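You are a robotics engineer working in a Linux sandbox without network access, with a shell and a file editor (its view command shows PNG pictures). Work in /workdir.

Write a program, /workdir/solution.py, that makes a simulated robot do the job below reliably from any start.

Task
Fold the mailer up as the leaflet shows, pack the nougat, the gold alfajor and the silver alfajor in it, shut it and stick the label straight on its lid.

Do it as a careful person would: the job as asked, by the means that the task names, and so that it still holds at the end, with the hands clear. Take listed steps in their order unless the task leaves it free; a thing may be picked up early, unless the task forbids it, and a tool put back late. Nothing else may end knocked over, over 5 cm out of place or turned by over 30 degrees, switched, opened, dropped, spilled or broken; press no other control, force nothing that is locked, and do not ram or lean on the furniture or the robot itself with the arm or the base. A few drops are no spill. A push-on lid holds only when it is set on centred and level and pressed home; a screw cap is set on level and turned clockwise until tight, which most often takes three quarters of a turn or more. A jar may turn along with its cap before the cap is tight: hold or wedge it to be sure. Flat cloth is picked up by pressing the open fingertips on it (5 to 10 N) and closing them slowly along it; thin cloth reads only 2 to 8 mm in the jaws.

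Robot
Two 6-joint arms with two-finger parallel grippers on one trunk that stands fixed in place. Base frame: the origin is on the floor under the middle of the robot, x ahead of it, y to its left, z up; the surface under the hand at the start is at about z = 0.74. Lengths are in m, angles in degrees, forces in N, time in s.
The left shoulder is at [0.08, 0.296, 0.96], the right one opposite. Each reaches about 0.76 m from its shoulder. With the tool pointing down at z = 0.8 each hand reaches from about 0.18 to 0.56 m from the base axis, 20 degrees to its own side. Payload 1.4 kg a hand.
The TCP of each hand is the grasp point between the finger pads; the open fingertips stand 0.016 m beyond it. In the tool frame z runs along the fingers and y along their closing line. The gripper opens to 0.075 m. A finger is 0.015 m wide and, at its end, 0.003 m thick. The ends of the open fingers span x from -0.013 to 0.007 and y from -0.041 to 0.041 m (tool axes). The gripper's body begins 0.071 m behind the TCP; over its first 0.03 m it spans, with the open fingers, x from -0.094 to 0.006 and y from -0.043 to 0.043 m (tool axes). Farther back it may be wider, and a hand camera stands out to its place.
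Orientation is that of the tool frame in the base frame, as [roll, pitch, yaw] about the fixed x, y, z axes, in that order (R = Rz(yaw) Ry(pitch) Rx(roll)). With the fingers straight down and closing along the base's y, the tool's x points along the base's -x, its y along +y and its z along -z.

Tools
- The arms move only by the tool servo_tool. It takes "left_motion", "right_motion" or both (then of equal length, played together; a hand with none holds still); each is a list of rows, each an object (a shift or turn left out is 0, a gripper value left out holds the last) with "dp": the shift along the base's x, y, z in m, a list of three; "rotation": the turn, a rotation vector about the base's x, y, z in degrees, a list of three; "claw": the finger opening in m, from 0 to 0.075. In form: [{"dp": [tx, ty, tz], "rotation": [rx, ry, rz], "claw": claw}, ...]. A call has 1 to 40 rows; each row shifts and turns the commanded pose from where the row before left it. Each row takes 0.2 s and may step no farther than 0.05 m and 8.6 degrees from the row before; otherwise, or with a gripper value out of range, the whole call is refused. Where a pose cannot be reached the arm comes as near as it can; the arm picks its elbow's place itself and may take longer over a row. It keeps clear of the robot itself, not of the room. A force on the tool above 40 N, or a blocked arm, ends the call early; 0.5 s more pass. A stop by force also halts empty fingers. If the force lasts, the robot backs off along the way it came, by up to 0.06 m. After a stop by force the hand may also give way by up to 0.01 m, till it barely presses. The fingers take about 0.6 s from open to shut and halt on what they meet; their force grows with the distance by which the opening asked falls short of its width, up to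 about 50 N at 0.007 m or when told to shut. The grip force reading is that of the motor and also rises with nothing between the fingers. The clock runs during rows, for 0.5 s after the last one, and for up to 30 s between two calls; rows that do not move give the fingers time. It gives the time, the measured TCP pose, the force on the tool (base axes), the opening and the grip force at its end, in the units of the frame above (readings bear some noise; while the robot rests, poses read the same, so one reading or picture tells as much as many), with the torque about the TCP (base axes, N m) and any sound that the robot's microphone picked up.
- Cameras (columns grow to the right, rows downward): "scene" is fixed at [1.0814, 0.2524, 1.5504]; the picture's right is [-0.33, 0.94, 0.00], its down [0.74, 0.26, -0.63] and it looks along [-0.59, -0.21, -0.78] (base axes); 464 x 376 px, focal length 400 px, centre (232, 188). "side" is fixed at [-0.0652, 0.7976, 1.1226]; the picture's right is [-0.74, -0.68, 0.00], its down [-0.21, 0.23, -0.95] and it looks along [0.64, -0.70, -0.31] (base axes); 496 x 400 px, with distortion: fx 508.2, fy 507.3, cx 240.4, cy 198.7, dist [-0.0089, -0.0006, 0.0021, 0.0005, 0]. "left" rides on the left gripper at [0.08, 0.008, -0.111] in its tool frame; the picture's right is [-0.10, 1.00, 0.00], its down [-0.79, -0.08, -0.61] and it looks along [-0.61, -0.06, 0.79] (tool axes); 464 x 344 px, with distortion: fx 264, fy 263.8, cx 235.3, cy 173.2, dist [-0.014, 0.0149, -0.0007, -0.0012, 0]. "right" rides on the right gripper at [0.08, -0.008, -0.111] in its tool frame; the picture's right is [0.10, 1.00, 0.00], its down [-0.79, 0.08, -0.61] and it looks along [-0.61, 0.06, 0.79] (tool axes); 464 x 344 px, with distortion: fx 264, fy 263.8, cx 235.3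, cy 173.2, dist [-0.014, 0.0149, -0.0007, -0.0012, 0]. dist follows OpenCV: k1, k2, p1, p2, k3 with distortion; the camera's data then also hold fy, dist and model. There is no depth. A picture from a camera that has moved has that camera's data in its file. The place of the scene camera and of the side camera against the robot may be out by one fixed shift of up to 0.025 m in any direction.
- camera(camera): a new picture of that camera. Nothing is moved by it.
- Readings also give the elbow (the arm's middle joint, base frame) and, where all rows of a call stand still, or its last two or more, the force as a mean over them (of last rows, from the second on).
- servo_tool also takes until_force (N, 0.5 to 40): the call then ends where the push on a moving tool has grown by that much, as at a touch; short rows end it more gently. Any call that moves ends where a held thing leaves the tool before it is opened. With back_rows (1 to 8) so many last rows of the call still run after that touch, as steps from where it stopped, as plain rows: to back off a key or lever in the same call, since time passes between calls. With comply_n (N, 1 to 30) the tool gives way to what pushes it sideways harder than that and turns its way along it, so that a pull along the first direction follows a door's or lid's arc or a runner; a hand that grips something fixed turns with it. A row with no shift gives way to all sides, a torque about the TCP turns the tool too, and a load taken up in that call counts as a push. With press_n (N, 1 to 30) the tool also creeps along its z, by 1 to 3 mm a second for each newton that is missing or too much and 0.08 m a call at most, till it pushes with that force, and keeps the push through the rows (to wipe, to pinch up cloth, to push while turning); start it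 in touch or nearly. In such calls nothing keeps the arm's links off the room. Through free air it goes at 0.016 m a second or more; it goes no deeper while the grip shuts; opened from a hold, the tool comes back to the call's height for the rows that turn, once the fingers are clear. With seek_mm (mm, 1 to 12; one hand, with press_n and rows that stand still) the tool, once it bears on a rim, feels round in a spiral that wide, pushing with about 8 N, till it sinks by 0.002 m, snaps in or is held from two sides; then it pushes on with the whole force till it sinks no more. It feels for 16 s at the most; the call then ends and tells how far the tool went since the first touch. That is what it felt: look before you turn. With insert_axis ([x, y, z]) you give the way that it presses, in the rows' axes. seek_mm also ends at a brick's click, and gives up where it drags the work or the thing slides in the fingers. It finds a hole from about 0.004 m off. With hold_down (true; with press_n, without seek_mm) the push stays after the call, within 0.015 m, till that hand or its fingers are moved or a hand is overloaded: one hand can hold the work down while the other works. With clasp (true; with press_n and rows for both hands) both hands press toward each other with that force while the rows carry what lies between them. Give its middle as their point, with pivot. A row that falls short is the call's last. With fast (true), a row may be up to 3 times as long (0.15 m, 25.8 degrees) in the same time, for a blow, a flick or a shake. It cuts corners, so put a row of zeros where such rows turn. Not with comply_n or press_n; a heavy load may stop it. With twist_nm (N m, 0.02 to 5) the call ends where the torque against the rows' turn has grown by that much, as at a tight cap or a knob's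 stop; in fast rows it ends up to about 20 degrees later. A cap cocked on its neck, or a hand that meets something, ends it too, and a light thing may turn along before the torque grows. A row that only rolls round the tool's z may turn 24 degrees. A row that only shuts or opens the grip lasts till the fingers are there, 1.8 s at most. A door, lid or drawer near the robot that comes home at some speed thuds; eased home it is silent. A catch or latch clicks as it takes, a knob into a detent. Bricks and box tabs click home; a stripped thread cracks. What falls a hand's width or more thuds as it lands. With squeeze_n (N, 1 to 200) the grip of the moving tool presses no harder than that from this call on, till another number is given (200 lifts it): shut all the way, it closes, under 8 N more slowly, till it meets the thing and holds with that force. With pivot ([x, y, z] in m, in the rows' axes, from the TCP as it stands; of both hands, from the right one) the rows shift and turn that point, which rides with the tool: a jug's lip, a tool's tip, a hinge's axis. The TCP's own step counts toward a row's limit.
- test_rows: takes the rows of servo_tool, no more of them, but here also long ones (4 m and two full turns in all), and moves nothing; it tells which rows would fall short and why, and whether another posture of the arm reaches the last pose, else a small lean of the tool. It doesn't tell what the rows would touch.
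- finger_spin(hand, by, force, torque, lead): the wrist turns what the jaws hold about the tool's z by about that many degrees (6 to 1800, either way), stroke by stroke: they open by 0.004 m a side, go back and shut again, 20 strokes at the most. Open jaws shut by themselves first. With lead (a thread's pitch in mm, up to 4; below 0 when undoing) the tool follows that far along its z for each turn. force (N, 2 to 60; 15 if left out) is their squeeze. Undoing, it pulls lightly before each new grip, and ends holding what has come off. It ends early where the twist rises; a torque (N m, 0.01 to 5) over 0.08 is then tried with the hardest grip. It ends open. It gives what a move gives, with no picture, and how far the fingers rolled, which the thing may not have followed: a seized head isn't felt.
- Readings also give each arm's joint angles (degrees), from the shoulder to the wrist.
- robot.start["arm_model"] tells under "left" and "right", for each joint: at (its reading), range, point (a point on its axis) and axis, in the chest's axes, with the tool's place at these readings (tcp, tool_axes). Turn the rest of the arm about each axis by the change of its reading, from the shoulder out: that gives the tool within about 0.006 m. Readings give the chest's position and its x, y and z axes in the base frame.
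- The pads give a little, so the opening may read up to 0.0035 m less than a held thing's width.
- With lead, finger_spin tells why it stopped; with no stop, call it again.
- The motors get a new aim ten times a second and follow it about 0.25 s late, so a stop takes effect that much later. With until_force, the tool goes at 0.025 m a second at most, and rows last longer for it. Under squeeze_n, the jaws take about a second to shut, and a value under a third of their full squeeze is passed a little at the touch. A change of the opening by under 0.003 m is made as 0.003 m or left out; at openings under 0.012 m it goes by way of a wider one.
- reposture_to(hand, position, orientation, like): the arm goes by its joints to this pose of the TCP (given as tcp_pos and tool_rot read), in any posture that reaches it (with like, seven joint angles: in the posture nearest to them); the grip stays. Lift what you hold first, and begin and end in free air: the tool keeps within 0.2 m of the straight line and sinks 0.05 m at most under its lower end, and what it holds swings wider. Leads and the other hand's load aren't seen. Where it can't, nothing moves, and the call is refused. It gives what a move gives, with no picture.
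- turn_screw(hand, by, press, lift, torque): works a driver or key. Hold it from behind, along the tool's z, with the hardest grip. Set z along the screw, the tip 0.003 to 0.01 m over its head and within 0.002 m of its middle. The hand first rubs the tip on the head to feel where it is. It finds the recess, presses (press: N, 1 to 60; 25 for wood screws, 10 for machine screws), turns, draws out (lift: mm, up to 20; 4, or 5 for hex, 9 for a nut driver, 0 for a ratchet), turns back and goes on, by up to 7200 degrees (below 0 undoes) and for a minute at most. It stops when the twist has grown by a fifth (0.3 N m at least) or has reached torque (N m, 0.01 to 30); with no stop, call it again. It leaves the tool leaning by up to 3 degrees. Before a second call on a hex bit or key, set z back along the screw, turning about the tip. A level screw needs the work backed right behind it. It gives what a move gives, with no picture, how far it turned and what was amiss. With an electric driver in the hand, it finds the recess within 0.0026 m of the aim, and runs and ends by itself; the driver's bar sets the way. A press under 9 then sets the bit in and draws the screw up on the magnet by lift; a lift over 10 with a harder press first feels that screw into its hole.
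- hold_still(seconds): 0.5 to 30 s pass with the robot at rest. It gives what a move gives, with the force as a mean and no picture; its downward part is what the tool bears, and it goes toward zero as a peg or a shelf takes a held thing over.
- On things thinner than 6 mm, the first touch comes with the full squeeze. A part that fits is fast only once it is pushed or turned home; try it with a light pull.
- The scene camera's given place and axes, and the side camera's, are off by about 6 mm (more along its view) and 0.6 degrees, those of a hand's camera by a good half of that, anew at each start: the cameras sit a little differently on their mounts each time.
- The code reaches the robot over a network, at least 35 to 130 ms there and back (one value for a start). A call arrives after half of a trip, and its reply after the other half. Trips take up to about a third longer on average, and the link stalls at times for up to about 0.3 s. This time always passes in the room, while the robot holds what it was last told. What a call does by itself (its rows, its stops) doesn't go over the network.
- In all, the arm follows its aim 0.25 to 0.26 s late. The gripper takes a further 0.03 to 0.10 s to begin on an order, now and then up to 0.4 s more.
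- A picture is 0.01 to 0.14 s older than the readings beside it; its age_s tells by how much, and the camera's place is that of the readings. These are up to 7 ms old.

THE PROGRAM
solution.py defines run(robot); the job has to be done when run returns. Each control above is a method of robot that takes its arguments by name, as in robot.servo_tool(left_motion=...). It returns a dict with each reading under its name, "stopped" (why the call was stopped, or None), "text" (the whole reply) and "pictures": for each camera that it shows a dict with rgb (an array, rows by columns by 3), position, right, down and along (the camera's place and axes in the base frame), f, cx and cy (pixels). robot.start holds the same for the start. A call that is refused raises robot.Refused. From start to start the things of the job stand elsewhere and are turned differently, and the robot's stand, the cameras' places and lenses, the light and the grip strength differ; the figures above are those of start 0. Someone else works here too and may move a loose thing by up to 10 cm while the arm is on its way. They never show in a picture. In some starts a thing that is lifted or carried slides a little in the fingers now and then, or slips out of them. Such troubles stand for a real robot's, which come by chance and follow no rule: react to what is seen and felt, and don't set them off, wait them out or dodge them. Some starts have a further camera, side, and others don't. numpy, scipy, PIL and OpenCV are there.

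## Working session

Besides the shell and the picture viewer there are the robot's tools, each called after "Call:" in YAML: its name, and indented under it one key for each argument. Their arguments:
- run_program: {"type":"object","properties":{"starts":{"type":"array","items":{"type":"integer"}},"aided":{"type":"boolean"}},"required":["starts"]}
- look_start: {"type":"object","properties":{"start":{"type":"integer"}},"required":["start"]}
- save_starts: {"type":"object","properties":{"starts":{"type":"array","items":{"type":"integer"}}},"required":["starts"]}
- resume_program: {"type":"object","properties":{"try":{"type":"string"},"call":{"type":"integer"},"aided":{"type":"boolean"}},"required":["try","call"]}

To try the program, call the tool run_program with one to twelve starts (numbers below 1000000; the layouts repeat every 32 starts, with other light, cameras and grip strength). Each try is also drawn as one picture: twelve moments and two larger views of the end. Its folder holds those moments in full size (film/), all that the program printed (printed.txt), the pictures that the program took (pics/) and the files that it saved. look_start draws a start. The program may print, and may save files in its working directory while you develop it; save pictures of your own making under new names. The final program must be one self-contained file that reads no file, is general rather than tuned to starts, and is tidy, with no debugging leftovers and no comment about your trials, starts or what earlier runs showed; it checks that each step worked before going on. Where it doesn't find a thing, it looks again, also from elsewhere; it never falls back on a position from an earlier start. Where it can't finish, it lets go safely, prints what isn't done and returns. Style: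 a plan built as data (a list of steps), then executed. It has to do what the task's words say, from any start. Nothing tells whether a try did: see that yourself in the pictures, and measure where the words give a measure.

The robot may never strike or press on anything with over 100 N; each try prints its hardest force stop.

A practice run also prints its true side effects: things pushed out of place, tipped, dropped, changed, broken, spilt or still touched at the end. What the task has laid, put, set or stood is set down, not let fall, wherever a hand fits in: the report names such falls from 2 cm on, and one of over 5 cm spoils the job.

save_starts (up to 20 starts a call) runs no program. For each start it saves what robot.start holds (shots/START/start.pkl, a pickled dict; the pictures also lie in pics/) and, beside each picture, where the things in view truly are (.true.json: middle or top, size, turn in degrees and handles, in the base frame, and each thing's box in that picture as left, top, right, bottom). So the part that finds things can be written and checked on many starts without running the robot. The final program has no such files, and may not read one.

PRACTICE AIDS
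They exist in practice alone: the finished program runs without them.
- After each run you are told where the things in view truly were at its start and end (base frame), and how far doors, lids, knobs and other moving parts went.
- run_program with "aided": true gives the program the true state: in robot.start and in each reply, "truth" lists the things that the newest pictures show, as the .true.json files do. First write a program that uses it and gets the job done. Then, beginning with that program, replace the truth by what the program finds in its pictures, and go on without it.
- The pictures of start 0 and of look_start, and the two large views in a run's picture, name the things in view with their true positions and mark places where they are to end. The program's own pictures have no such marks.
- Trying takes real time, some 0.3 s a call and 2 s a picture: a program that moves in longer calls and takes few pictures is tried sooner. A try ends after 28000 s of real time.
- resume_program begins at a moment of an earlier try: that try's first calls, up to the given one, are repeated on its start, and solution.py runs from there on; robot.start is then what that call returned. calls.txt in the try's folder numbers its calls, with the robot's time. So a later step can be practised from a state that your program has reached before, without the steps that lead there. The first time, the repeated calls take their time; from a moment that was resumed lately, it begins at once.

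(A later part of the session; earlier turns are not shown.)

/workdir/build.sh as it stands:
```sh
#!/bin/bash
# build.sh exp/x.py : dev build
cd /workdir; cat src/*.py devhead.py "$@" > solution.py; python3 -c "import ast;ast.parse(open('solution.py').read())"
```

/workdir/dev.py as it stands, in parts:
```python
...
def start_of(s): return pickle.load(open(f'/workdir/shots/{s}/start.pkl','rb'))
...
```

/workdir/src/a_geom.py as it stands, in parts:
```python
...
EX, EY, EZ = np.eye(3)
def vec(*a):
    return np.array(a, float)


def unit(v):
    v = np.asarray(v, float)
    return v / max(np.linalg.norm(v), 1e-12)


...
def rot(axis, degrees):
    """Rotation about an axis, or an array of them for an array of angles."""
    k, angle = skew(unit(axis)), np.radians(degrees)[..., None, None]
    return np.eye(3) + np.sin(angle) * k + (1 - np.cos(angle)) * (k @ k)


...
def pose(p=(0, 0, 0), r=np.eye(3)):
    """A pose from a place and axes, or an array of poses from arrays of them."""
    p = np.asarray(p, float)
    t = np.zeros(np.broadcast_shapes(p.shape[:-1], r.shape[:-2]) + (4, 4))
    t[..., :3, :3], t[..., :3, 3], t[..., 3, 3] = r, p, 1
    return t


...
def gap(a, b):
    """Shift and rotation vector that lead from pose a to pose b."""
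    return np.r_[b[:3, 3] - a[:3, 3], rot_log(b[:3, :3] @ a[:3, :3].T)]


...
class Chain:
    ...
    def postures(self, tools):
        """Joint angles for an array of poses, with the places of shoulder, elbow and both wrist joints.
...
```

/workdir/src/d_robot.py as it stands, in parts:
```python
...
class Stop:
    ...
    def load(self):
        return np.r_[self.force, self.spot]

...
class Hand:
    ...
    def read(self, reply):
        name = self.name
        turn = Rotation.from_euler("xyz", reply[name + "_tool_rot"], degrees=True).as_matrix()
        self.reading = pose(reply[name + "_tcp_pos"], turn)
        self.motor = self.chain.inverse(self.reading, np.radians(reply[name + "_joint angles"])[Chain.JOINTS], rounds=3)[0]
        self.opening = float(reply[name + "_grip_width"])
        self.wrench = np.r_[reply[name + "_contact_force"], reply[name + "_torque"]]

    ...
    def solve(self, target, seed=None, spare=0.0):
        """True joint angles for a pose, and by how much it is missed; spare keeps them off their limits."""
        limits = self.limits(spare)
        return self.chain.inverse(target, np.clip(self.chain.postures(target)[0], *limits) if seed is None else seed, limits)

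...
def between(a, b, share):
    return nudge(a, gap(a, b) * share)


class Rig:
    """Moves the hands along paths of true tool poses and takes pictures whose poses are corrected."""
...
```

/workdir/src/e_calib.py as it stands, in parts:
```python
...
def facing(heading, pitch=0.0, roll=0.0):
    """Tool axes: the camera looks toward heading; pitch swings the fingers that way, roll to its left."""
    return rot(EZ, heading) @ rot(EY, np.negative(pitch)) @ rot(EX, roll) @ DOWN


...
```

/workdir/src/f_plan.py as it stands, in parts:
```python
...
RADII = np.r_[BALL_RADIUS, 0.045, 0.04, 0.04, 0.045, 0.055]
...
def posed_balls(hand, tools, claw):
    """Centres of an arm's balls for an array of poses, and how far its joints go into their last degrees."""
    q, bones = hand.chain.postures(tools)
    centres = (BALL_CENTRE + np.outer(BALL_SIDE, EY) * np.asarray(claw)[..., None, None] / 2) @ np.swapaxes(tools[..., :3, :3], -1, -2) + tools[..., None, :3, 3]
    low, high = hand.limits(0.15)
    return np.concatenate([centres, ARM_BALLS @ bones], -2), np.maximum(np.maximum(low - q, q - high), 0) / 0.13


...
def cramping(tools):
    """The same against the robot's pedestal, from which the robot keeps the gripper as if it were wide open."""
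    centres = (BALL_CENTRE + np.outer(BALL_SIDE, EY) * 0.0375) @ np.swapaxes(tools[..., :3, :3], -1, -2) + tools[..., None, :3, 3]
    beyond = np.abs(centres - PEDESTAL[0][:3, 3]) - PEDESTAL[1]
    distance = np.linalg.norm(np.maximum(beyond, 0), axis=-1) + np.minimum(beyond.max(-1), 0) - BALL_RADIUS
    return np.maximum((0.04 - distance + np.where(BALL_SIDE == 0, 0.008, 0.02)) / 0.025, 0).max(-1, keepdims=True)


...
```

Call:
resume_program:
  try: "022_start14"
  call: 47
  aided: true

```text
start 14: the program ran to its end; ended at 422 s after 228 calls; force stops 0; side effects: none; picture: runs/031_start14/film.png
truly, at the start (base frame, m): mailer middle [0.456, 0.097, 0.741], turned -85.0 degrees; nougat middle [0.643, 0.29, 0.748], turned -30.0 degrees; mailer inside top [0.46, 0.097, 0.743], turned -85.0 degrees; gold alfajor middle [0.465, -0.243, 0.749], turned -52.0 degrees; silver alfajor middle [0.514, -0.333, 0.749], turned 104.0 degrees; label middle [0.549, -0.16, 0.815], turned -93.0 degrees; mailer front wall middle [0.366, 0.089, 0.741], turned to -0.0 degrees (shut 90.0, open 0.0); mailer left front ear middle [0.358, 0.193, 0.741], turned to -0.0 degrees (shut 90.0, open 0.0); mailer right inner wall middle [0.473, -0.102, 0.741], turned to 0.0 degrees (shut 90.0, open 0.0); mailer left outer wall middle [0.445, 0.216, 0.741], turned to -0.0 degrees (shut 90.0, open 0.0); mailer right front ear middle [0.376, -0.015, 0.741], turned to -0.0 degrees (shut 90.0, open 0.0); mailer right wall top middle [0.469, -0.063, 0.741], turned to 0.0 degrees (shut 90.0, open 0.0); mailer left wall top middle [0.442, 0.256, 0.741], turned to 0.0 degrees (shut 90.0, open 0.0); mailer right outer wall middle [0.466, -0.023, 0.741], turned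 to -0.0 degrees (shut 90.0, open 0.0); mailer left inner wall middle [0.439, 0.295, 0.741], turned to 0.0 degrees (shut 90.0, open 0.0); label feeder middle [0.59, -0.163, 0.777], turned -93.0 degrees
truly, at the end (base frame, m): mailer middle [0.406, 0.102, 0.742], turned -84.0 degrees; nougat middle [0.643, 0.29, 0.748], turned -30.0 degrees; mailer inside top [0.41, 0.103, 0.743], turned -84.0 degrees; gold alfajor middle [0.465, -0.243, 0.749], turned -52.0 degrees; silver alfajor middle [0.514, -0.333, 0.749], turned 104.0 degrees; label middle [0.549, -0.16, 0.815], turned -93.0 degrees; mailer right inner wall middle [0.427, -0.096, 0.742], turned to 0.5 degrees (shut 90.0, open 0.0); mailer right wall top middle [0.423, -0.057, 0.742], turned to -0.2 degrees (shut 90.0, open 0.0); mailer right front ear middle [0.376, 0.014, 0.781], turned to 78.5 degrees (shut 90.0, open 0.0); mailer right outer wall middle [0.419, -0.017, 0.742], turned to -0.1 degrees (shut 90.0, open 0.0); mailer right back ear middle [0.506, 0.009, 0.742], turned to 0.4 degrees (shut 90.0, open 0.0); mailer front wall middle [0.344, 0.096, 0.777], turned to 76.4 degrees (shut 90.0, open 0.0); label feeder middle [0.59, -0.163, 0.777], turned -93.0 degrees; mailer right lid wing middle [0.594, 0.023, 0.742], turned to 0.4 degrees (shut 90.0, open 0.0); mailer left front ear middle [0.358, 0.181, 0.781], turned to 81.5 degrees (shut 90.0, open 0.0); mailer back wall middle [0.496, 0.112, 0.742], turned to -0.0 degrees (shut 90.0, open 0.0)
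truly, parts that move: mailer front wall turns from 90 (shut) to 0 (open) degrees: -0 at the start, -0 to 137.6 on the way, 76.4 at the end; mailer left front ear turns from 90 (shut) to 0 (open) degrees: -0 at the start, -3.7 to 140.2 on the way, 81.5 at the end; mailer right inner wall turns from 90 (shut) to 0 (open) degrees: 0 at the start, 0 to 1.7 on the way, 0.5 at the end; mailer left outer wall turns from 90 (shut) to 0 (open) degrees: -0 at the start, -0.3 to 0.4 on the way, 0.3 at the end; mailer right front ear turns from 90 (shut) to 0 (open) degrees: -0 at the start, -3.7 to 133.4 on the way, 78.5 at the end; mailer right wall top turns from 90 (shut) to 0 (open) degrees: 0 at the start, -0.5 to 1.1 on the way, -0.2 at the end; mailer left wall top turns from 90 (shut) to 0 (open) degrees: 0 at the start, 0 to 0.1 on the way, 0.1 at the end; mailer right outer wall turns from 90 (shut) to 0 (open) degrees: -0 at the start, -4 to 0.2 on the way, -0.1 at the end
None ['left hand out of reach, approached as far as the arm can: row 1 (row 1: the arm would meet the other arm; short by 0.006 m and 1.0 degrees)']
  press   l off[0 0 0] F[ 0.8 -0.1 2.6] f76 Lfe82 Rfe78 Ri0 M[0.406, 0.102, 0.742] 6
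  opening 0.036 0.05779862696364071
   [256 servo_tool] left hand out of reach, approached as far as the arm can: row 2 (row 2: the arm would meet the other arm; short by 0.01 m and 1.0 degrees)
cut short None ['left hand out of reach, approached as far as the arm can: row 2 (row 2: the arm would meet the other arm; short by 0.01 m and 1.0 degrees)']
  look [(437, 466), (211, 256), (120, 147)] err -0.1 -0.6 0.1 f 78/76 Lfe 81/82 Rfe 83/78
PLAN Pry right back ear ['left', -1, 56] cost 0.23 worst 0.11 1 side=-1 along=0.0794 pitch=12.1 end pitch=-0.461 tilt=0.443 call 260
   [261 servo_tool] left hand out of reach, approached as far as the arm can: row 1 (row 1: the arm would meet the other arm; short by 0.017 m and 6.0 degrees)
cut short None ['left hand out of reach, approached as far as the arm can: row 1 (row 1: the arm would meet the other arm; short by 0.017 m and 6.0 degrees)']
  look [(433, 464), (220, 265), (124, 149)] err -0.4 -0.2 0.1 f 78/76 Lfe 81/82 Rfe 83/78
   [266 servo_tool] left hand out of reach, approached as far as the arm can: row 1 (row 1: the arm would meet the other arm; short by 0.014 m and 2.0 degrees)
cut short None ['left hand out of reach, approached as far as the arm can: row 1 (row 1: the arm would meet the other arm; short by 0.014 m and 2.0 degrees)']
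  near    l off[0 0 0] F[ 0.9 -0.1 2.7] f76 Lfe82 Rfe78 Ri0 M[0.406, 0.102, 0.742] 6
   [268 servo_tool] left hand out of reach, approached as far as the arm can: row 1 (row 1: the arm would meet the other arm; short by 0.006 m and 1.0 degrees)
cut short None ['left hand out of reach, approached as far as the arm can: row 1 (row 1: the arm would meet the other arm; short by 0.006 m and 1.0 degrees)']
  press   l off[0 0 0] F[ 0.9 -0.1 2.7] f76 Lfe82 Rfe78 Ri0 M[0.406, 0.102, 0.742] 6
  opening 0.036 0.05779356538149842
   [271 servo_tool] left hand out of reach, approached as far as the arm can: row 2 (row 2: the arm would meet the other arm; short by 0.01 m and 1.0 degrees)
cut short None ['left hand out of reach, approached as far as the arm can: row 2 (row 2: the arm would meet the other arm; short by 0.01 m and 1.0 degrees)']
  look [(435, 466), (212, 256), (120, 149)] err -0.2 -0.5 0.1 f 78/76 Lfe 81/82 Rfe 83/78 Rbe 1/0
UNFINISHED 5 not done
```

```bash
cd /workdir; head -84 runs/031_start14/printed.txt | cut -c1-200
```

```text
PLAN Pry front ['left', -1, 48] cost 0.03 worst 0.03 1 side=0.994 along=0.0394 pitch=2.23 end pitch=12.7 tilt=1.4 call 47
  look [(322, 333), (106, 124), (37, 134)] err -1.4 0.1 0.0
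  near    l off[-2 0 0] F[ 0.2 0.2 -0.6]  M[0.392, 0.101, 0.741] 3
  press   l off[-3 0 0] F[ -0.9 -0.3 -14.2]  M[0.392, 0.101, 0.741] 3
  opening 0.0657 0.075
  roll    l off[-1 2 2] F[ -0.3 -0.8 -12.2] f48 M[0.391, 0.101, 0.741] 3
  opening 0.0657
  leave   l off[-1 1 0] F[ 0.2 -0.3 -0.1] f23 M[0.391, 0.101, 0.742] 3
  look [(293, 306), (96, 110), (35, 132)] err -1.3 -0.5 0.1 f 24/23
PLAN Pry front ['left', -1, 48] cost 0.11 worst 0.04 1 side=-0.26 along=0.0399 pitch=1.62 end pitch=23.7 tilt=0.927 call 63
  look [(336, 353), (93, 113), (46, 134)] err -0.6 -1.5 0.1 f 24/23
  near    l off[0 0 1] F[ 0.1 0. -0.8] f23 M[0.391, 0.101, 0.742] 3
  press   l off[-3 0 1] F[ -1.1 -0.4 -13.5] f23 M[0.391, 0.101, 0.742] 3
  opening 0.0657 0.075
   [72 servo_tool] stopped in row 11 (left hand): the held thing left the tool; the commanded pose is now the measured one
cut short stopped in row 11 (left hand): the held thing left the tool; the commanded pose is now the measured one []
  roll    l off[0 0 0] F[1.4 0.3 1.4] f63 M[0.391, 0.101, 0.741] 3
  opening 0.0574
  leave   l off[-1 1 -1] F[-0.2 0.1 -0.2] f35 M[0.392, 0.101, 0.742] 4
  look [(321, 339), (73, 94), (37, 122)] err -1.3 -0.5 -0.1 f 36/35
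== saved 2 call 79 sim 130 real 67
PLAN Carry front ['right', -1, 32] cost 3.16 worst 0.68 8 u=-0.0916 v=-0.0126 aim=49.8 call 79
no route right 0.8817331121468934 [0.  0.  0.  0.  0.  0.  0.  0.  0.  0.  0.  0.  0.  0.  0.  0.3 1.  1.4 2.  1.7 1.7 1.9 1.9 1.7 1.8]
  look [(241, 267), (276, 308), (143, 160)] err -0.2 -0.4 -0.3 f 34/32
  around  r off[-2 -2 -1] F[ 2.6 5.3 -3.7] f32 M[0.392, 0.102, 0.742] 4
  shut    r off[ 2 4 10] F[ 2.  4.8 -4.5] b1 f63 M[0.399, 0.106, 0.743] 3
  opening 0.0023
  fold    r off[-1 4 7] F[ 0.7 2.5 -8.8] f64 M[0.399, 0.105, 0.741] 3
  fold    r off[6 7 7] F[-0.8 -1.1 -4.2] f83 M[0.402, 0.109, 0.741] 3
  fold    r off[8 7 6] F[-0.1 -0.7 -4.8] f101 M[0.402, 0.109, 0.741] 3
  fold    r off[10 7 6] F[ 0.5 -0.2 -5.2] f120 M[0.402, 0.109, 0.741] 4
  fold    r off[8 6 5] F[ 1.5 0.4 -5.8] f137 Lfe-2 Rbe0 Rfe-3 M[0.4, 0.107, 0.742] 4
  dwell   r off[8 6 5] F[ 1.7 0.5 -5.8] f138 Lfe-4 Rbe0 Rfe-4 M[0.399, 0.106, 0.742] 4
  ease    r off[-3 2 8] F[ 1.5 2.9 -2.9] f83 Lfe-1 Rbe0 Rfe-1 M[0.39, 0.104, 0.742] 4
  leave   r off[-4 -1 -3] F[-0.8 -0.5 2.9] f81 Lfe-1 Rbe0 Rfe-1 M[0.39, 0.104, 0.742] 4
  look [(224, 254), (272, 359), (118, 132)] err 0.2 0.4 0.2 f 82/81
== saved 3 call 99 sim 195 real 176
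PLAN Carry left front ear ['left', -1, 0] cost 1.63 worst 0.25 2 u=-0.104 v=0.113 aim=-12.1 hold u=-0.0187 hold v=-0.15 hold heading=19.8 hold pitch=8.83 hold roll=4.35 call 99
  look [(270, 282), (103, 176), (101, 213)] err -0.0 0.9 0.2 f 82/81
  around  l off[-1 1 0] F[-0.1 -0.2 -0.1] f81 Lfe-1 Rbe0 Rfe-1 M[0.403, 0.102, 0.742] 7
  shut    l off[-2 0 0] F[ 0.1 -0.1 0. ] f82 Rbe0 Rfe-1 M[0.404, 0.102, 0.742] 7
  opening 0.002
  fold    l off[-1 0 0] F[-0.2 0.1 0.3] f82 Lfe-0 Rfe-1 M[0.404, 0.102, 0.742] 7
  fold    l off[0 0 0] F[-0.7 0.2 0.3] f82 Lfe18 Rfe-1 Rt1 M[0.405, 0.102, 0.742] 6
  fold    l off[1 0 0] F[-0.4 0.1 0.3] f82 Lfe39 Rfe-1 Rt1 M[0.405, 0.102, 0.742] 6
  fold    l off[1 0 1] F[-0.4 0.1 -0.3] f82 Lfe59 Rfe-1 Rt1 M[0.405, 0.102, 0.742] 6
  fold    l off[1 0 1] F[-0.6 -0. -0.6] f81 Lfe79 Rfe-1 Rt1 M[0.405, 0.102, 0.742] 6
  fold    l off[ 1 -1 2] F[-0.6 0.1 -1.1] f81 Lfe99 Rfe-1 Rt1 M[0.405, 0.102, 0.742] 6
  fold    l off[ 1 -1 2] F[-0.5 0.2 -1.4] f81 Lfe119 Rfe-1 Rt1 M[0.405, 0.102, 0.742] 6
  fold    l off[ 2 -2 3] F[-0.1 0.1 -1.3] f82 Lfe140 Rfe-1 Ro-1 Rt1 M[0.405, 0.102, 0.742] 6
  dwell   l off[ 2 -2 3] F[-0.2 0.1 -1.6] f82 Lfe140 Rfe-1 Ro-0 Rt1 M[0.405, 0.102, 0.742] 6
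  ease    l off[2 0 2] F[-0.4 -0.1 -1.3] f82 Lfe82 Rfe-1 Ro-1 Rt1 M[0.405, 0.102, 0.742] 6
  leave   l off[-2 0 0] F[ 0.2 -0.1 0. ] f82 Lfe82 Rfe-1 Rt1 M[0.405, 0.102, 0.742] 6
  look [(315, 338), (102, 310), (121, 218)] err 1.3 0.1 0.8 f 83/82 Lfe 82/82
== saved 4 call 125 sim 257 real 276
PLAN Carry right front ear ['left', 1, 0] cost 1.79 worst 0.25 1 u=-0.105 v=-0.109 aim=-9.03 hold u=0.0329 hold v=-0.184 hold heading=27 hold pitch=14.2 hold roll=13 call 125
   [126 servo_tool] left hand out of reach, approached as far as the arm can: row 16 (row 16: the arm would meet the other arm; short by 0.006 m and 1.0 degrees)
cut short None ['left hand out of reach, approached as far as the arm can: row 16 (row 16: the arm would meet the other arm; short by 0.006 m and 1.0 degrees)']
  look [(338, 411), (105, 167), (112, 123)] err -0.7 0.6 0.1 f 82/82 Lfe 82/82
  around  l off[-5 5 -1] F[ 0.8 -0.6 -0.4] f93 Lfe82 Rfe2 M[0.405, 0.102, 0.742] 6
  shut    l off[-3 3 -1] F[ 0.3 -0.2 -0.2] f85 Lfe82 Rfe2 M[0.405, 0.102, 0.742] 6
  opening 0.0
  fold    l off[-3 2 -1] F[ 0.3 -0.2 -0.1] f85 Lfe82 Rfe2 M[0.405, 0.102, 0.742] 6
   [138 servo_tool] left hand out of reach, approached as far as the arm can: row 4 (row 4: the arm would meet the other arm; short by 0.003 m and 4.0 degrees)
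cut short None ['left hand out of reach, approached as far as the arm can: row 4 (row 4: the arm would meet the other arm; short by 0.003 m and 4.0 degrees)']
  fold    l off[-1 -1 0] F[-1.5 0.1 3.1] f87 Lfe82 Rfe2 M[0.405, 0.102, 0.742] 6
   [140 servo_tool] left hand out of reach, approached as far as the arm can: row 2 (row 2: the arm would meet the other arm; short by 0.002 m and 4.0 degrees)
cut short None ['left hand out of reach, approached as far as the arm can: row 2 (row 2: the arm would meet the other arm; short by 0.002 m and 4.0 degrees)']
  fold    l off[-1 -1 1] F[-1.4 0.1 3.1] f86 Lfe82 Rfe4 M[0.405, 0.102, 0.742] 6
   [142 servo_tool] left hand out of reach, approached as far as the arm can: row 5 (row 5: the arm would meet the other arm; short by 0.003 m and 4.0 degrees)
cut short None ['left hand out of reach, approached as far as the arm can: row 5 (row 5: the arm would meet the other arm; short by 0.003 m and 4.0 degrees)']
  fold    l off[-1 -1 -1] F[ 0.7 -1.2 -6.9] f90 Lfe82 Rfe4 Ri1 Ro-1 M[0.405, 0.102, 0.742] 6
  fold    l off[ 0 -13  3] F[ 0.3 1.9 -0.2] f92 Lfe82 Rfe61 Ri2 Ro-4 Rt1 M[0.406, 0.102, 0.743] 6
  fold    l off[ 1 -12  4] F[ 0.1 1.6 -1. ] f87 Lfe82 Rfe90 Ri1 Ro-3 Rt1 M[0.406, 0.102, 0.743] 6
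  fold    l off[ 1 -13  5] F[ 0.2 1.6 -1. ] f84 Lfe82 Rfe112 Ri1 Ro-2 M[0.406, 0.102, 0.742] 6
  fold    l off[ 4 -11  5] F[ 0.  1.2 -1.2] f81 Lfe82 Rfe132 Ri1 Ro-1 M[0.406, 0.102, 0.742] 6
  dwell   l off[ 4 -9 5] F[ 0.  1.1 -1.4] f81 Lfe82 Rfe133 Ri1 Ro-1 M[0.406, 0.102, 0.742] 6
  ease    l off[ 0 -5 2] F[ 0.4 0.5 -0.4] f81 Lfe82 Rfe92 Ri0 Rt-0 M[0.406, 0.102, 0.742] 6
  leave   l off[ 0 1 -1] F[-0.1 -0.3 0.3] f76 Lfe82 Rfe78 Ri1 Ro-1 M[0.406, 0.102, 0.742] 6
  look [(393, 417), (214, 269), (106, 132)] err -0.2 0.1 0.1 f 82/76 Lfe 82/82 Rfe 82/78
== saved 5 call 155 sim 315 real 363
PLAN Pry right back ear ['left', -1, 56] cost 0.19 worst 0.05 1 side=0.96 along=0.0824 pitch=12.7 end pitch=4.07 tilt=0.493 call 155
   [156 servo_tool] left hand out of reach, approached as far as the arm can: row 1 (row 1: the arm would meet the other arm; short by 0.01 m and 1.0 degrees)
cut short None ['left hand out of reach, approached as far as the arm can: row 1 (row 1: the arm would meet the other arm; short by 0.01 m and 1.0 degrees)']
```

View /workdir/runs/031_start14/film/11_422s.png

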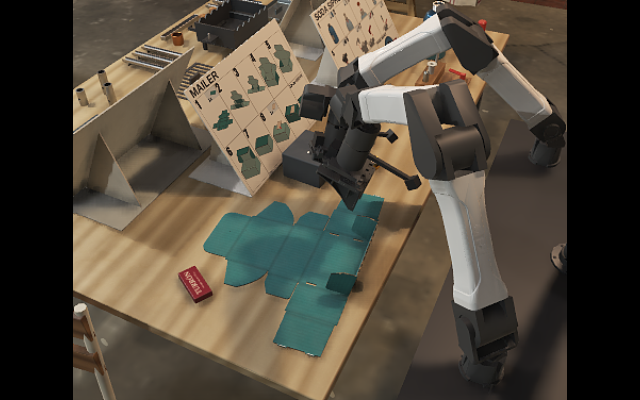

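```bash
cd /workdir
cat > exp/arms.py <<'E'
import re
def run(robot):
    rig=Rig(robot); L,R=rig.left,rig.right; G=np.random.default_rng(3); out=[]
    def row(a,b):
        d=gap(a,b); return {"dp":d[:3].tolist(),"rotation":np.degrees(d[3:]).tolist()}
    while len(out)<90:
        c=vec(G.uniform(.3,.45),G.uniform(-.05,.12),0.80)
        tr=pose(c+vec(0,-0.03,G.uniform(0,.04)),facing(G.uniform(-70,140),G.uniform(-15,45),G.uniform(-35,35)))
        al=facing(G.uniform(-140,70),G.uniform(-15,45),G.uniform(-35,35)); way=rot(EZ,G.uniform(-50,50))@EY
        ls=[pose(c+way*(0.30-0.0085*k)+vec(0,-0.03,0.02),al) for k in range(39)]
        if R.solve(tr,spare=.05)[1]>1e-3 or max(L.solve(t,spare=.05)[1] for t in ls[::6])>1e-3 or max(cramping(t)[0] for t in ls[::6]+[tr])>0.5: continue
        rep=robot.test_rows(left_motion=[row(L.reading,ls[0]),row(ls[0],ls[0])]+[row(a,b) for a,b in zip(ls,ls[1:])],right_motion=[row(R.reading,R.reading),row(R.reading,tr)]+[row(tr,tr)]*38)
        out.append((tr,ls,rep['text']))
        if len(out)<3: print(rep['text'][:600])
    pickle.dump(out,open('arms.pkl','wb'))
E
./build.sh exp/arms.py
```

```text
(no output)
```

Call:
run_program:
  starts: [14]

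```text
start 14: the program ran to its end; ended at 11 s after 90 calls; force stops 0; side effects: none; picture: runs/032_start14/film.png
truly, at the start (base frame, m): mailer middle [0.456, 0.097, 0.741], turned -85.0 degrees; nougat middle [0.643, 0.29, 0.748], turned -30.0 degrees; mailer inside top [0.46, 0.097, 0.743], turned -85.0 degrees; gold alfajor middle [0.465, -0.243, 0.749], turned -52.0 degrees; silver alfajor middle [0.514, -0.333, 0.749], turned 104.0 degrees; label middle [0.549, -0.16, 0.815], turned -93.0 degrees; mailer front wall middle [0.366, 0.089, 0.741], turned to -0.0 degrees (shut 90.0, open 0.0); mailer left front ear middle [0.358, 0.193, 0.741], turned to -0.0 degrees (shut 90.0, open 0.0); mailer right inner wall middle [0.473, -0.102, 0.741], turned to 0.0 degrees (shut 90.0, open 0.0); mailer left outer wall middle [0.445, 0.216, 0.741], turned to -0.0 degrees (shut 90.0, open 0.0); mailer right front ear middle [0.376, -0.015, 0.741], turned to -0.0 degrees (shut 90.0, open 0.0); mailer right wall top middle [0.469, -0.063, 0.741], turned to 0.0 degrees (shut 90.0, open 0.0); mailer left wall top middle [0.442, 0.256, 0.741], turned to 0.0 degrees (shut 90.0, open 0.0); mailer right outer wall middle [0.466, -0.023, 0.741], turned to -0.0 degrees (shut 90.0, open 0.0); mailer left inner wall middle [0.439, 0.295, 0.741], turned to 0.0 degrees (shut 90.0, open 0.0); label feeder middle [0.59, -0.163, 0.777], turned -93.0 degrees
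truly, at the end (base frame, m): mailer middle [0.456, 0.097, 0.741], turned -85.0 degrees; nougat middle [0.643, 0.29, 0.748], turned -30.0 degrees; mailer inside top [0.46, 0.097, 0.743], turned -85.0 degrees; gold alfajor middle [0.465, -0.243, 0.749], turned -52.0 degrees; silver alfajor middle [0.514, -0.333, 0.749], turned 104.0 degrees; label middle [0.549, -0.16, 0.815], turned -93.0 degrees; mailer front wall middle [0.366, 0.089, 0.741], turned to -0.0 degrees (shut 90.0, open 0.0); mailer left front ear middle [0.358, 0.193, 0.741], turned to -0.0 degrees (shut 90.0, open 0.0); mailer right inner wall middle [0.473, -0.102, 0.741], turned to 0.0 degrees (shut 90.0, open 0.0); mailer left outer wall middle [0.445, 0.216, 0.741], turned to -0.0 degrees (shut 90.0, open 0.0); mailer right front ear middle [0.376, -0.015, 0.741], turned to -0.0 degrees (shut 90.0, open 0.0); mailer right wall top middle [0.469, -0.063, 0.741], turned to 0.0 degrees (shut 90.0, open 0.0); mailer left wall top middle [0.442, 0.256, 0.741], turned to 0.0 degrees (shut 90.0, open 0.0); mailer right outer wall middle [0.466, -0.023, 0.741], turned to -0.0 degrees (shut 90.0, open 0.0); mailer left inner wall middle [0.439, 0.295, 0.741], turned to 0.0 degrees (shut 90.0, open 0.0); label feeder middle [0.59, -0.163, 0.777], turned -93.0 degrees
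truly, parts that move: mailer front wall turns from 90 (shut) to 0 (open) degrees: -0 at the start, -0 to -0 on the way, -0 at the end; mailer left front ear turns from 90 (shut) to 0 (open) degrees: -0 at the start, -0 to -0 on the way, -0 at the end; mailer right inner wall turns from 90 (shut) to 0 (open) degrees: 0 at the start, 0 to 0 on the way, 0 at the end; mailer left outer wall turns from 90 (shut) to 0 (open) degrees: -0 at the start, -0 to -0 on the way, -0 at the end; mailer right front ear turns from 90 (shut) to 0 (open) degrees: -0 at the start, -0 to -0 on the way, -0 at the end; mailer right wall top turns from 90 (shut) to 0 (open) degrees: 0 at the start, 0 to 0 on the way, 0 at the end; mailer left wall top turns from 90 (shut) to 0 (open) degrees: 0 at the start, 0 to 0 on the way, 0 at the end; mailer right outer wall turns from 90 (shut) to 0 (open) degrees: -0 at the start, -0 to -0 on the way, -0 at the end
left hand would fall short: row 13, 14, 15, 16, 17, 18, 19, 20, 21, 22, 23, 24, 25, 26, 27, 28, 29, 30, 31, 32, 33, 34, 35, 36, 37, 38, 39, 40 (row 13: the arm would meet the other arm; short by 0.005 m and 0.0 degrees; no clear posture reaches the last pose from here; it does with the tool turned by [1.0, -14.0, -4.0] degrees about the base axes)
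left hand would fall short: row 36, 37, 38, 39, 40 (row 36: the arm would meet the other arm; short by 0.003 m and 0.0 degrees; another posture of the arm reaches the last pose)
```

```bash
cd /workdir; cat > exp/arms_a.py <<'E'
exec(open('/workdir/dev.py').read()); import re
class Rb: start=start_of(14); Refused=Exception
rig=Rig(Rb()); L,R=rig.left,rig.right
D=pickle.load(open('runs/032_start14/arms.pkl','rb')); rows=[]
kind=lambda i:'fin' if i<42 else 'body' if i<48 else 'motor' if i<50 else 'boom' if i<52 else 'cam' if i<54 else 'arm%d'%(i-54)
for tr,ls,t in D:
    m=re.search(r'left hand would.*?\(row (\d+): the arm would meet the other arm; short by ([\d.]+)',t)
    if not m or 'right hand would' in t or int(m.group(1))<3: continue
    k=int(m.group(1))-2; T=between(ls[k],ls[k-1],min(1,float(m.group(2))/0.0085))
    a,b=posed_balls(L,T,0.075)[0],posed_balls(R,tr,0.075)[0]
    d=np.linalg.norm(a[:,None]-b[None],axis=2)-RADII[:,None]-RADII[None]
    i,j=np.unravel_index(d.argmin(),d.shape); rows.append((round(d.min()*1e3),*sorted((kind(i),kind(j)))))
import collections
G=collections.defaultdict(list)
for d,a,b in rows: G[a,b].append(d)
for k in sorted(G): print(k,sorted(G[k]))
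E
python3 exp/arms_a.py
```

```text
('arm0', 'arm1') [-8]
('arm0', 'arm2') [-12]
('body', 'body') [-26, -20, -17, -13, -13, -10]
('body', 'cam') [-23, -20, -20]
('body', 'fin') [-23, -21, -20, -19, -18, -18, -17, -16, -15, -15, -15, -14, -13, -13, -8, -8, -2, 17, 26, 60]
('body', 'motor') [-38, -33, -23, -20, 19, 53]
('boom', 'cam') [-7, 6]
('boom', 'fin') [-7, 4, 4, 9]
('boom', 'motor') [-16]
('cam', 'cam') [-21, -13, 30]
('cam', 'motor') [-44, -32, -32, -1]
('fin', 'fin') [-23, -18, -16, -15, -12, -12, -2, 4, 12, 14, 15, 24, 25, 32]
('fin', 'motor') [-43, -30, -28, -27, -27, -26, -25, -21, -20, -18, -18, -16, -13, 1, 24, 59]
```

```bash
cd /workdir; cat >> exp/arms_a.py <<'E'
print()
for tr,ls,t in D:
    m=re.search(r'left hand would.*?\(row (\d+): the arm would meet the other arm; short by ([\d.]+)',t)
    if not m or 'right hand would' in t or int(m.group(1))<3: continue
    k=int(m.group(1))-2; T=between(ls[k],ls[k-1],min(1,float(m.group(2))/0.0085))
    a,b=posed_balls(L,T,0.075)[0],posed_balls(R,tr,0.075)[0]
    d=np.linalg.norm(a[:,None]-b[None],axis=2)-RADII[:,None]-RADII[None]
    if d.min()>0.0:
        e=d.copy(); e[:54,:54]=9; i,j=np.unravel_index(e.argmin(),e.shape); i0,j0=np.unravel_index(d.argmin(),d.shape)
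        print(round(d.min()*1e3),kind(i0),kind(j0),'| arm',round(e.min()*1e3),kind(i),kind(j),k,m.group(2),t[t.index('degrees')-8:][:60])
E
python3 exp/arms_a.py | tail -18
```

```text
53 body motor | arm 60 motor arm0 4 0.006 and 0.0 degrees; no clear posture reaches the last pose from
6 boom cam | arm 55 arm0 arm0 21 0.003 and 0.0 degrees; another posture of the arm reaches the last
59 fin motor | arm 84 body arm0 10 0.003 and 0.0 degrees; another posture of the arm reaches the last
4 fin boom | arm 62 motor arm0 23 0.004 and 0.0 degrees; another posture of the arm reaches the last
15 fin fin | arm 93 arm0 motor 16 0.006 and 0.0 degrees; another posture of the arm reaches the last
19 motor body | arm 63 arm0 motor 14 0.006 and 0.0 degrees; another posture of the arm reaches the last
30 cam cam | arm 50 arm0 arm0 10 0.007 and 0.0 degrees; no clear posture reaches the last pose from
25 fin fin | arm 53 arm0 arm0 8 0.005 and 0.0 degrees; no clear posture reaches the last pose from
12 fin fin | arm 44 arm0 arm0 19 0.006 and 0.0 degrees; no clear posture reaches the last pose from
1 motor fin | arm 65 arm0 body 20 0.01 and 0.0 degrees; no clear posture reaches the last pose from
32 fin fin | arm 59 arm0 arm0 10 0.008 and 0.0 degrees; another posture of the arm reaches the last
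60 fin body | arm 70 arm0 arm0 7 0.008 and 0.0 degrees; no clear posture reaches the last pose from
17 body fin | arm 57 arm1 arm0 12 0.006 and 0.0 degrees; no clear posture reaches the last pose from
26 fin body | arm 82 arm0 arm0 16 0.008 and 0.0 degrees; another posture of the arm reaches the last
4 fin fin | arm 73 arm0 motor 22 0.009 and 0.0 degrees; another posture of the arm reaches the last
24 fin fin | arm 38 arm0 arm0 12 0.009 and 0.0 degrees; no clear posture reaches the last pose from
9 boom fin | arm 62 arm0 motor 14 0.009 and 0.0 degrees; another posture of the arm reaches the last
4 boom fin | arm 67 arm0 body 21 0.006 and 0.0 degrees; another posture of the arm reaches the last
```

```bash
cd /workdir; cat > exp/arms_b.py <<'E'
exec(open('/workdir/dev.py').read()); import re
class Rb: start=start_of(14); Refused=Exception
rig=Rig(Rb()); L,R=rig.left,rig.right
D=pickle.load(open('runs/032_start14/arms.pkl','rb')); S=[]
def parts(h,T):
    c=posed_balls(h,T,0.075)[0]; q,b=h.chain.postures(T); al=unit(b[3]-b[2]); aside=unit(np.cross(EZ,b[3]-b[0])); return c,b[3],al,np.cross(al,aside),aside
for tr,ls,t in D:
    m=re.search(r'left hand would.*?\(row (\d+): the arm would meet the other arm; short by ([\d.]+)',t)
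    if not m or 'right hand would' in t or int(m.group(1))<3: continue
    k=int(m.group(1))-2; T=between(ls[k],ls[k-1],min(1,float(m.group(2))/0.0085)); S.append((parts(L,T),parts(R,tr)))
print(L.chain.wrist,L.chain.bones)
from scipy.optimize import differential_evolution
def dist(x):
    out=[]; r=np.r_[RADII,x[2],x[5]]; r[:42]+=x[6]; r[42:48]+=x[7]; r[48:50]+=x[8]; r[50:54]+=x[9]; r[54:59]+=x[10]
    for pa,pb in S:
        a,b=[np.vstack([c,w+x[0]*al+x[1]*f,w+x[3]*al+x[4]*f]) for c,w,al,f,s in (pa,pb)]
        out.append((np.linalg.norm(a[:,None]-b[None],axis=2)-r[:,None]-r[None]).min())
    return np.array(out)
res=differential_evolution(lambda x:np.abs(dist(x)).mean(),[(-.08,.05),(-.1,.1),(.02,.08)]*2+[(-.02,.02)]*5,maxiter=40,popsize=8,seed=0,polish=False)
print(res.x.round(3),res.fun); print(np.sort(dist(res.x)*1e3).round())
E
time python3 exp/arms_b.py
```

```text
[-0.044  -0.     -0.1663] [0.264  0.2522 0.074 ]
[-0.013  0.078  0.029  0.013  0.087  0.021 -0.006 -0.013 -0.02  -0.009 -0.004] 0.004124046453880229
[-17. -15. -12. -11.  -7.  -6.  -6.  -6.  -5.  -5.  -5.  -5.  -5.  -4.  -4.  -4.  -4.  -4.  -4.  -4.  -3.  -3.  -2.  -2.  -2.  -2.  -2.  -2.  -2.  -1.  -1.  -1.  -1.  -1.  -1.  -1.  -1.  -1.  -1.
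  -1.  -0.  -0.  -0.  -0.  -0.   0.   0.   0.   1.   1.   1.   1.   1.   1.   1.   2.   2.   2.   2.   2.   2.   3.   3.   4.   4.   4.   4.   5.   5.   5.   6.   6.   7.   8.   9.   9.  10.  13.
  13.  15.  15.]
real	1m26.872s
user	1m26.906s
sys	0m0.108s
```

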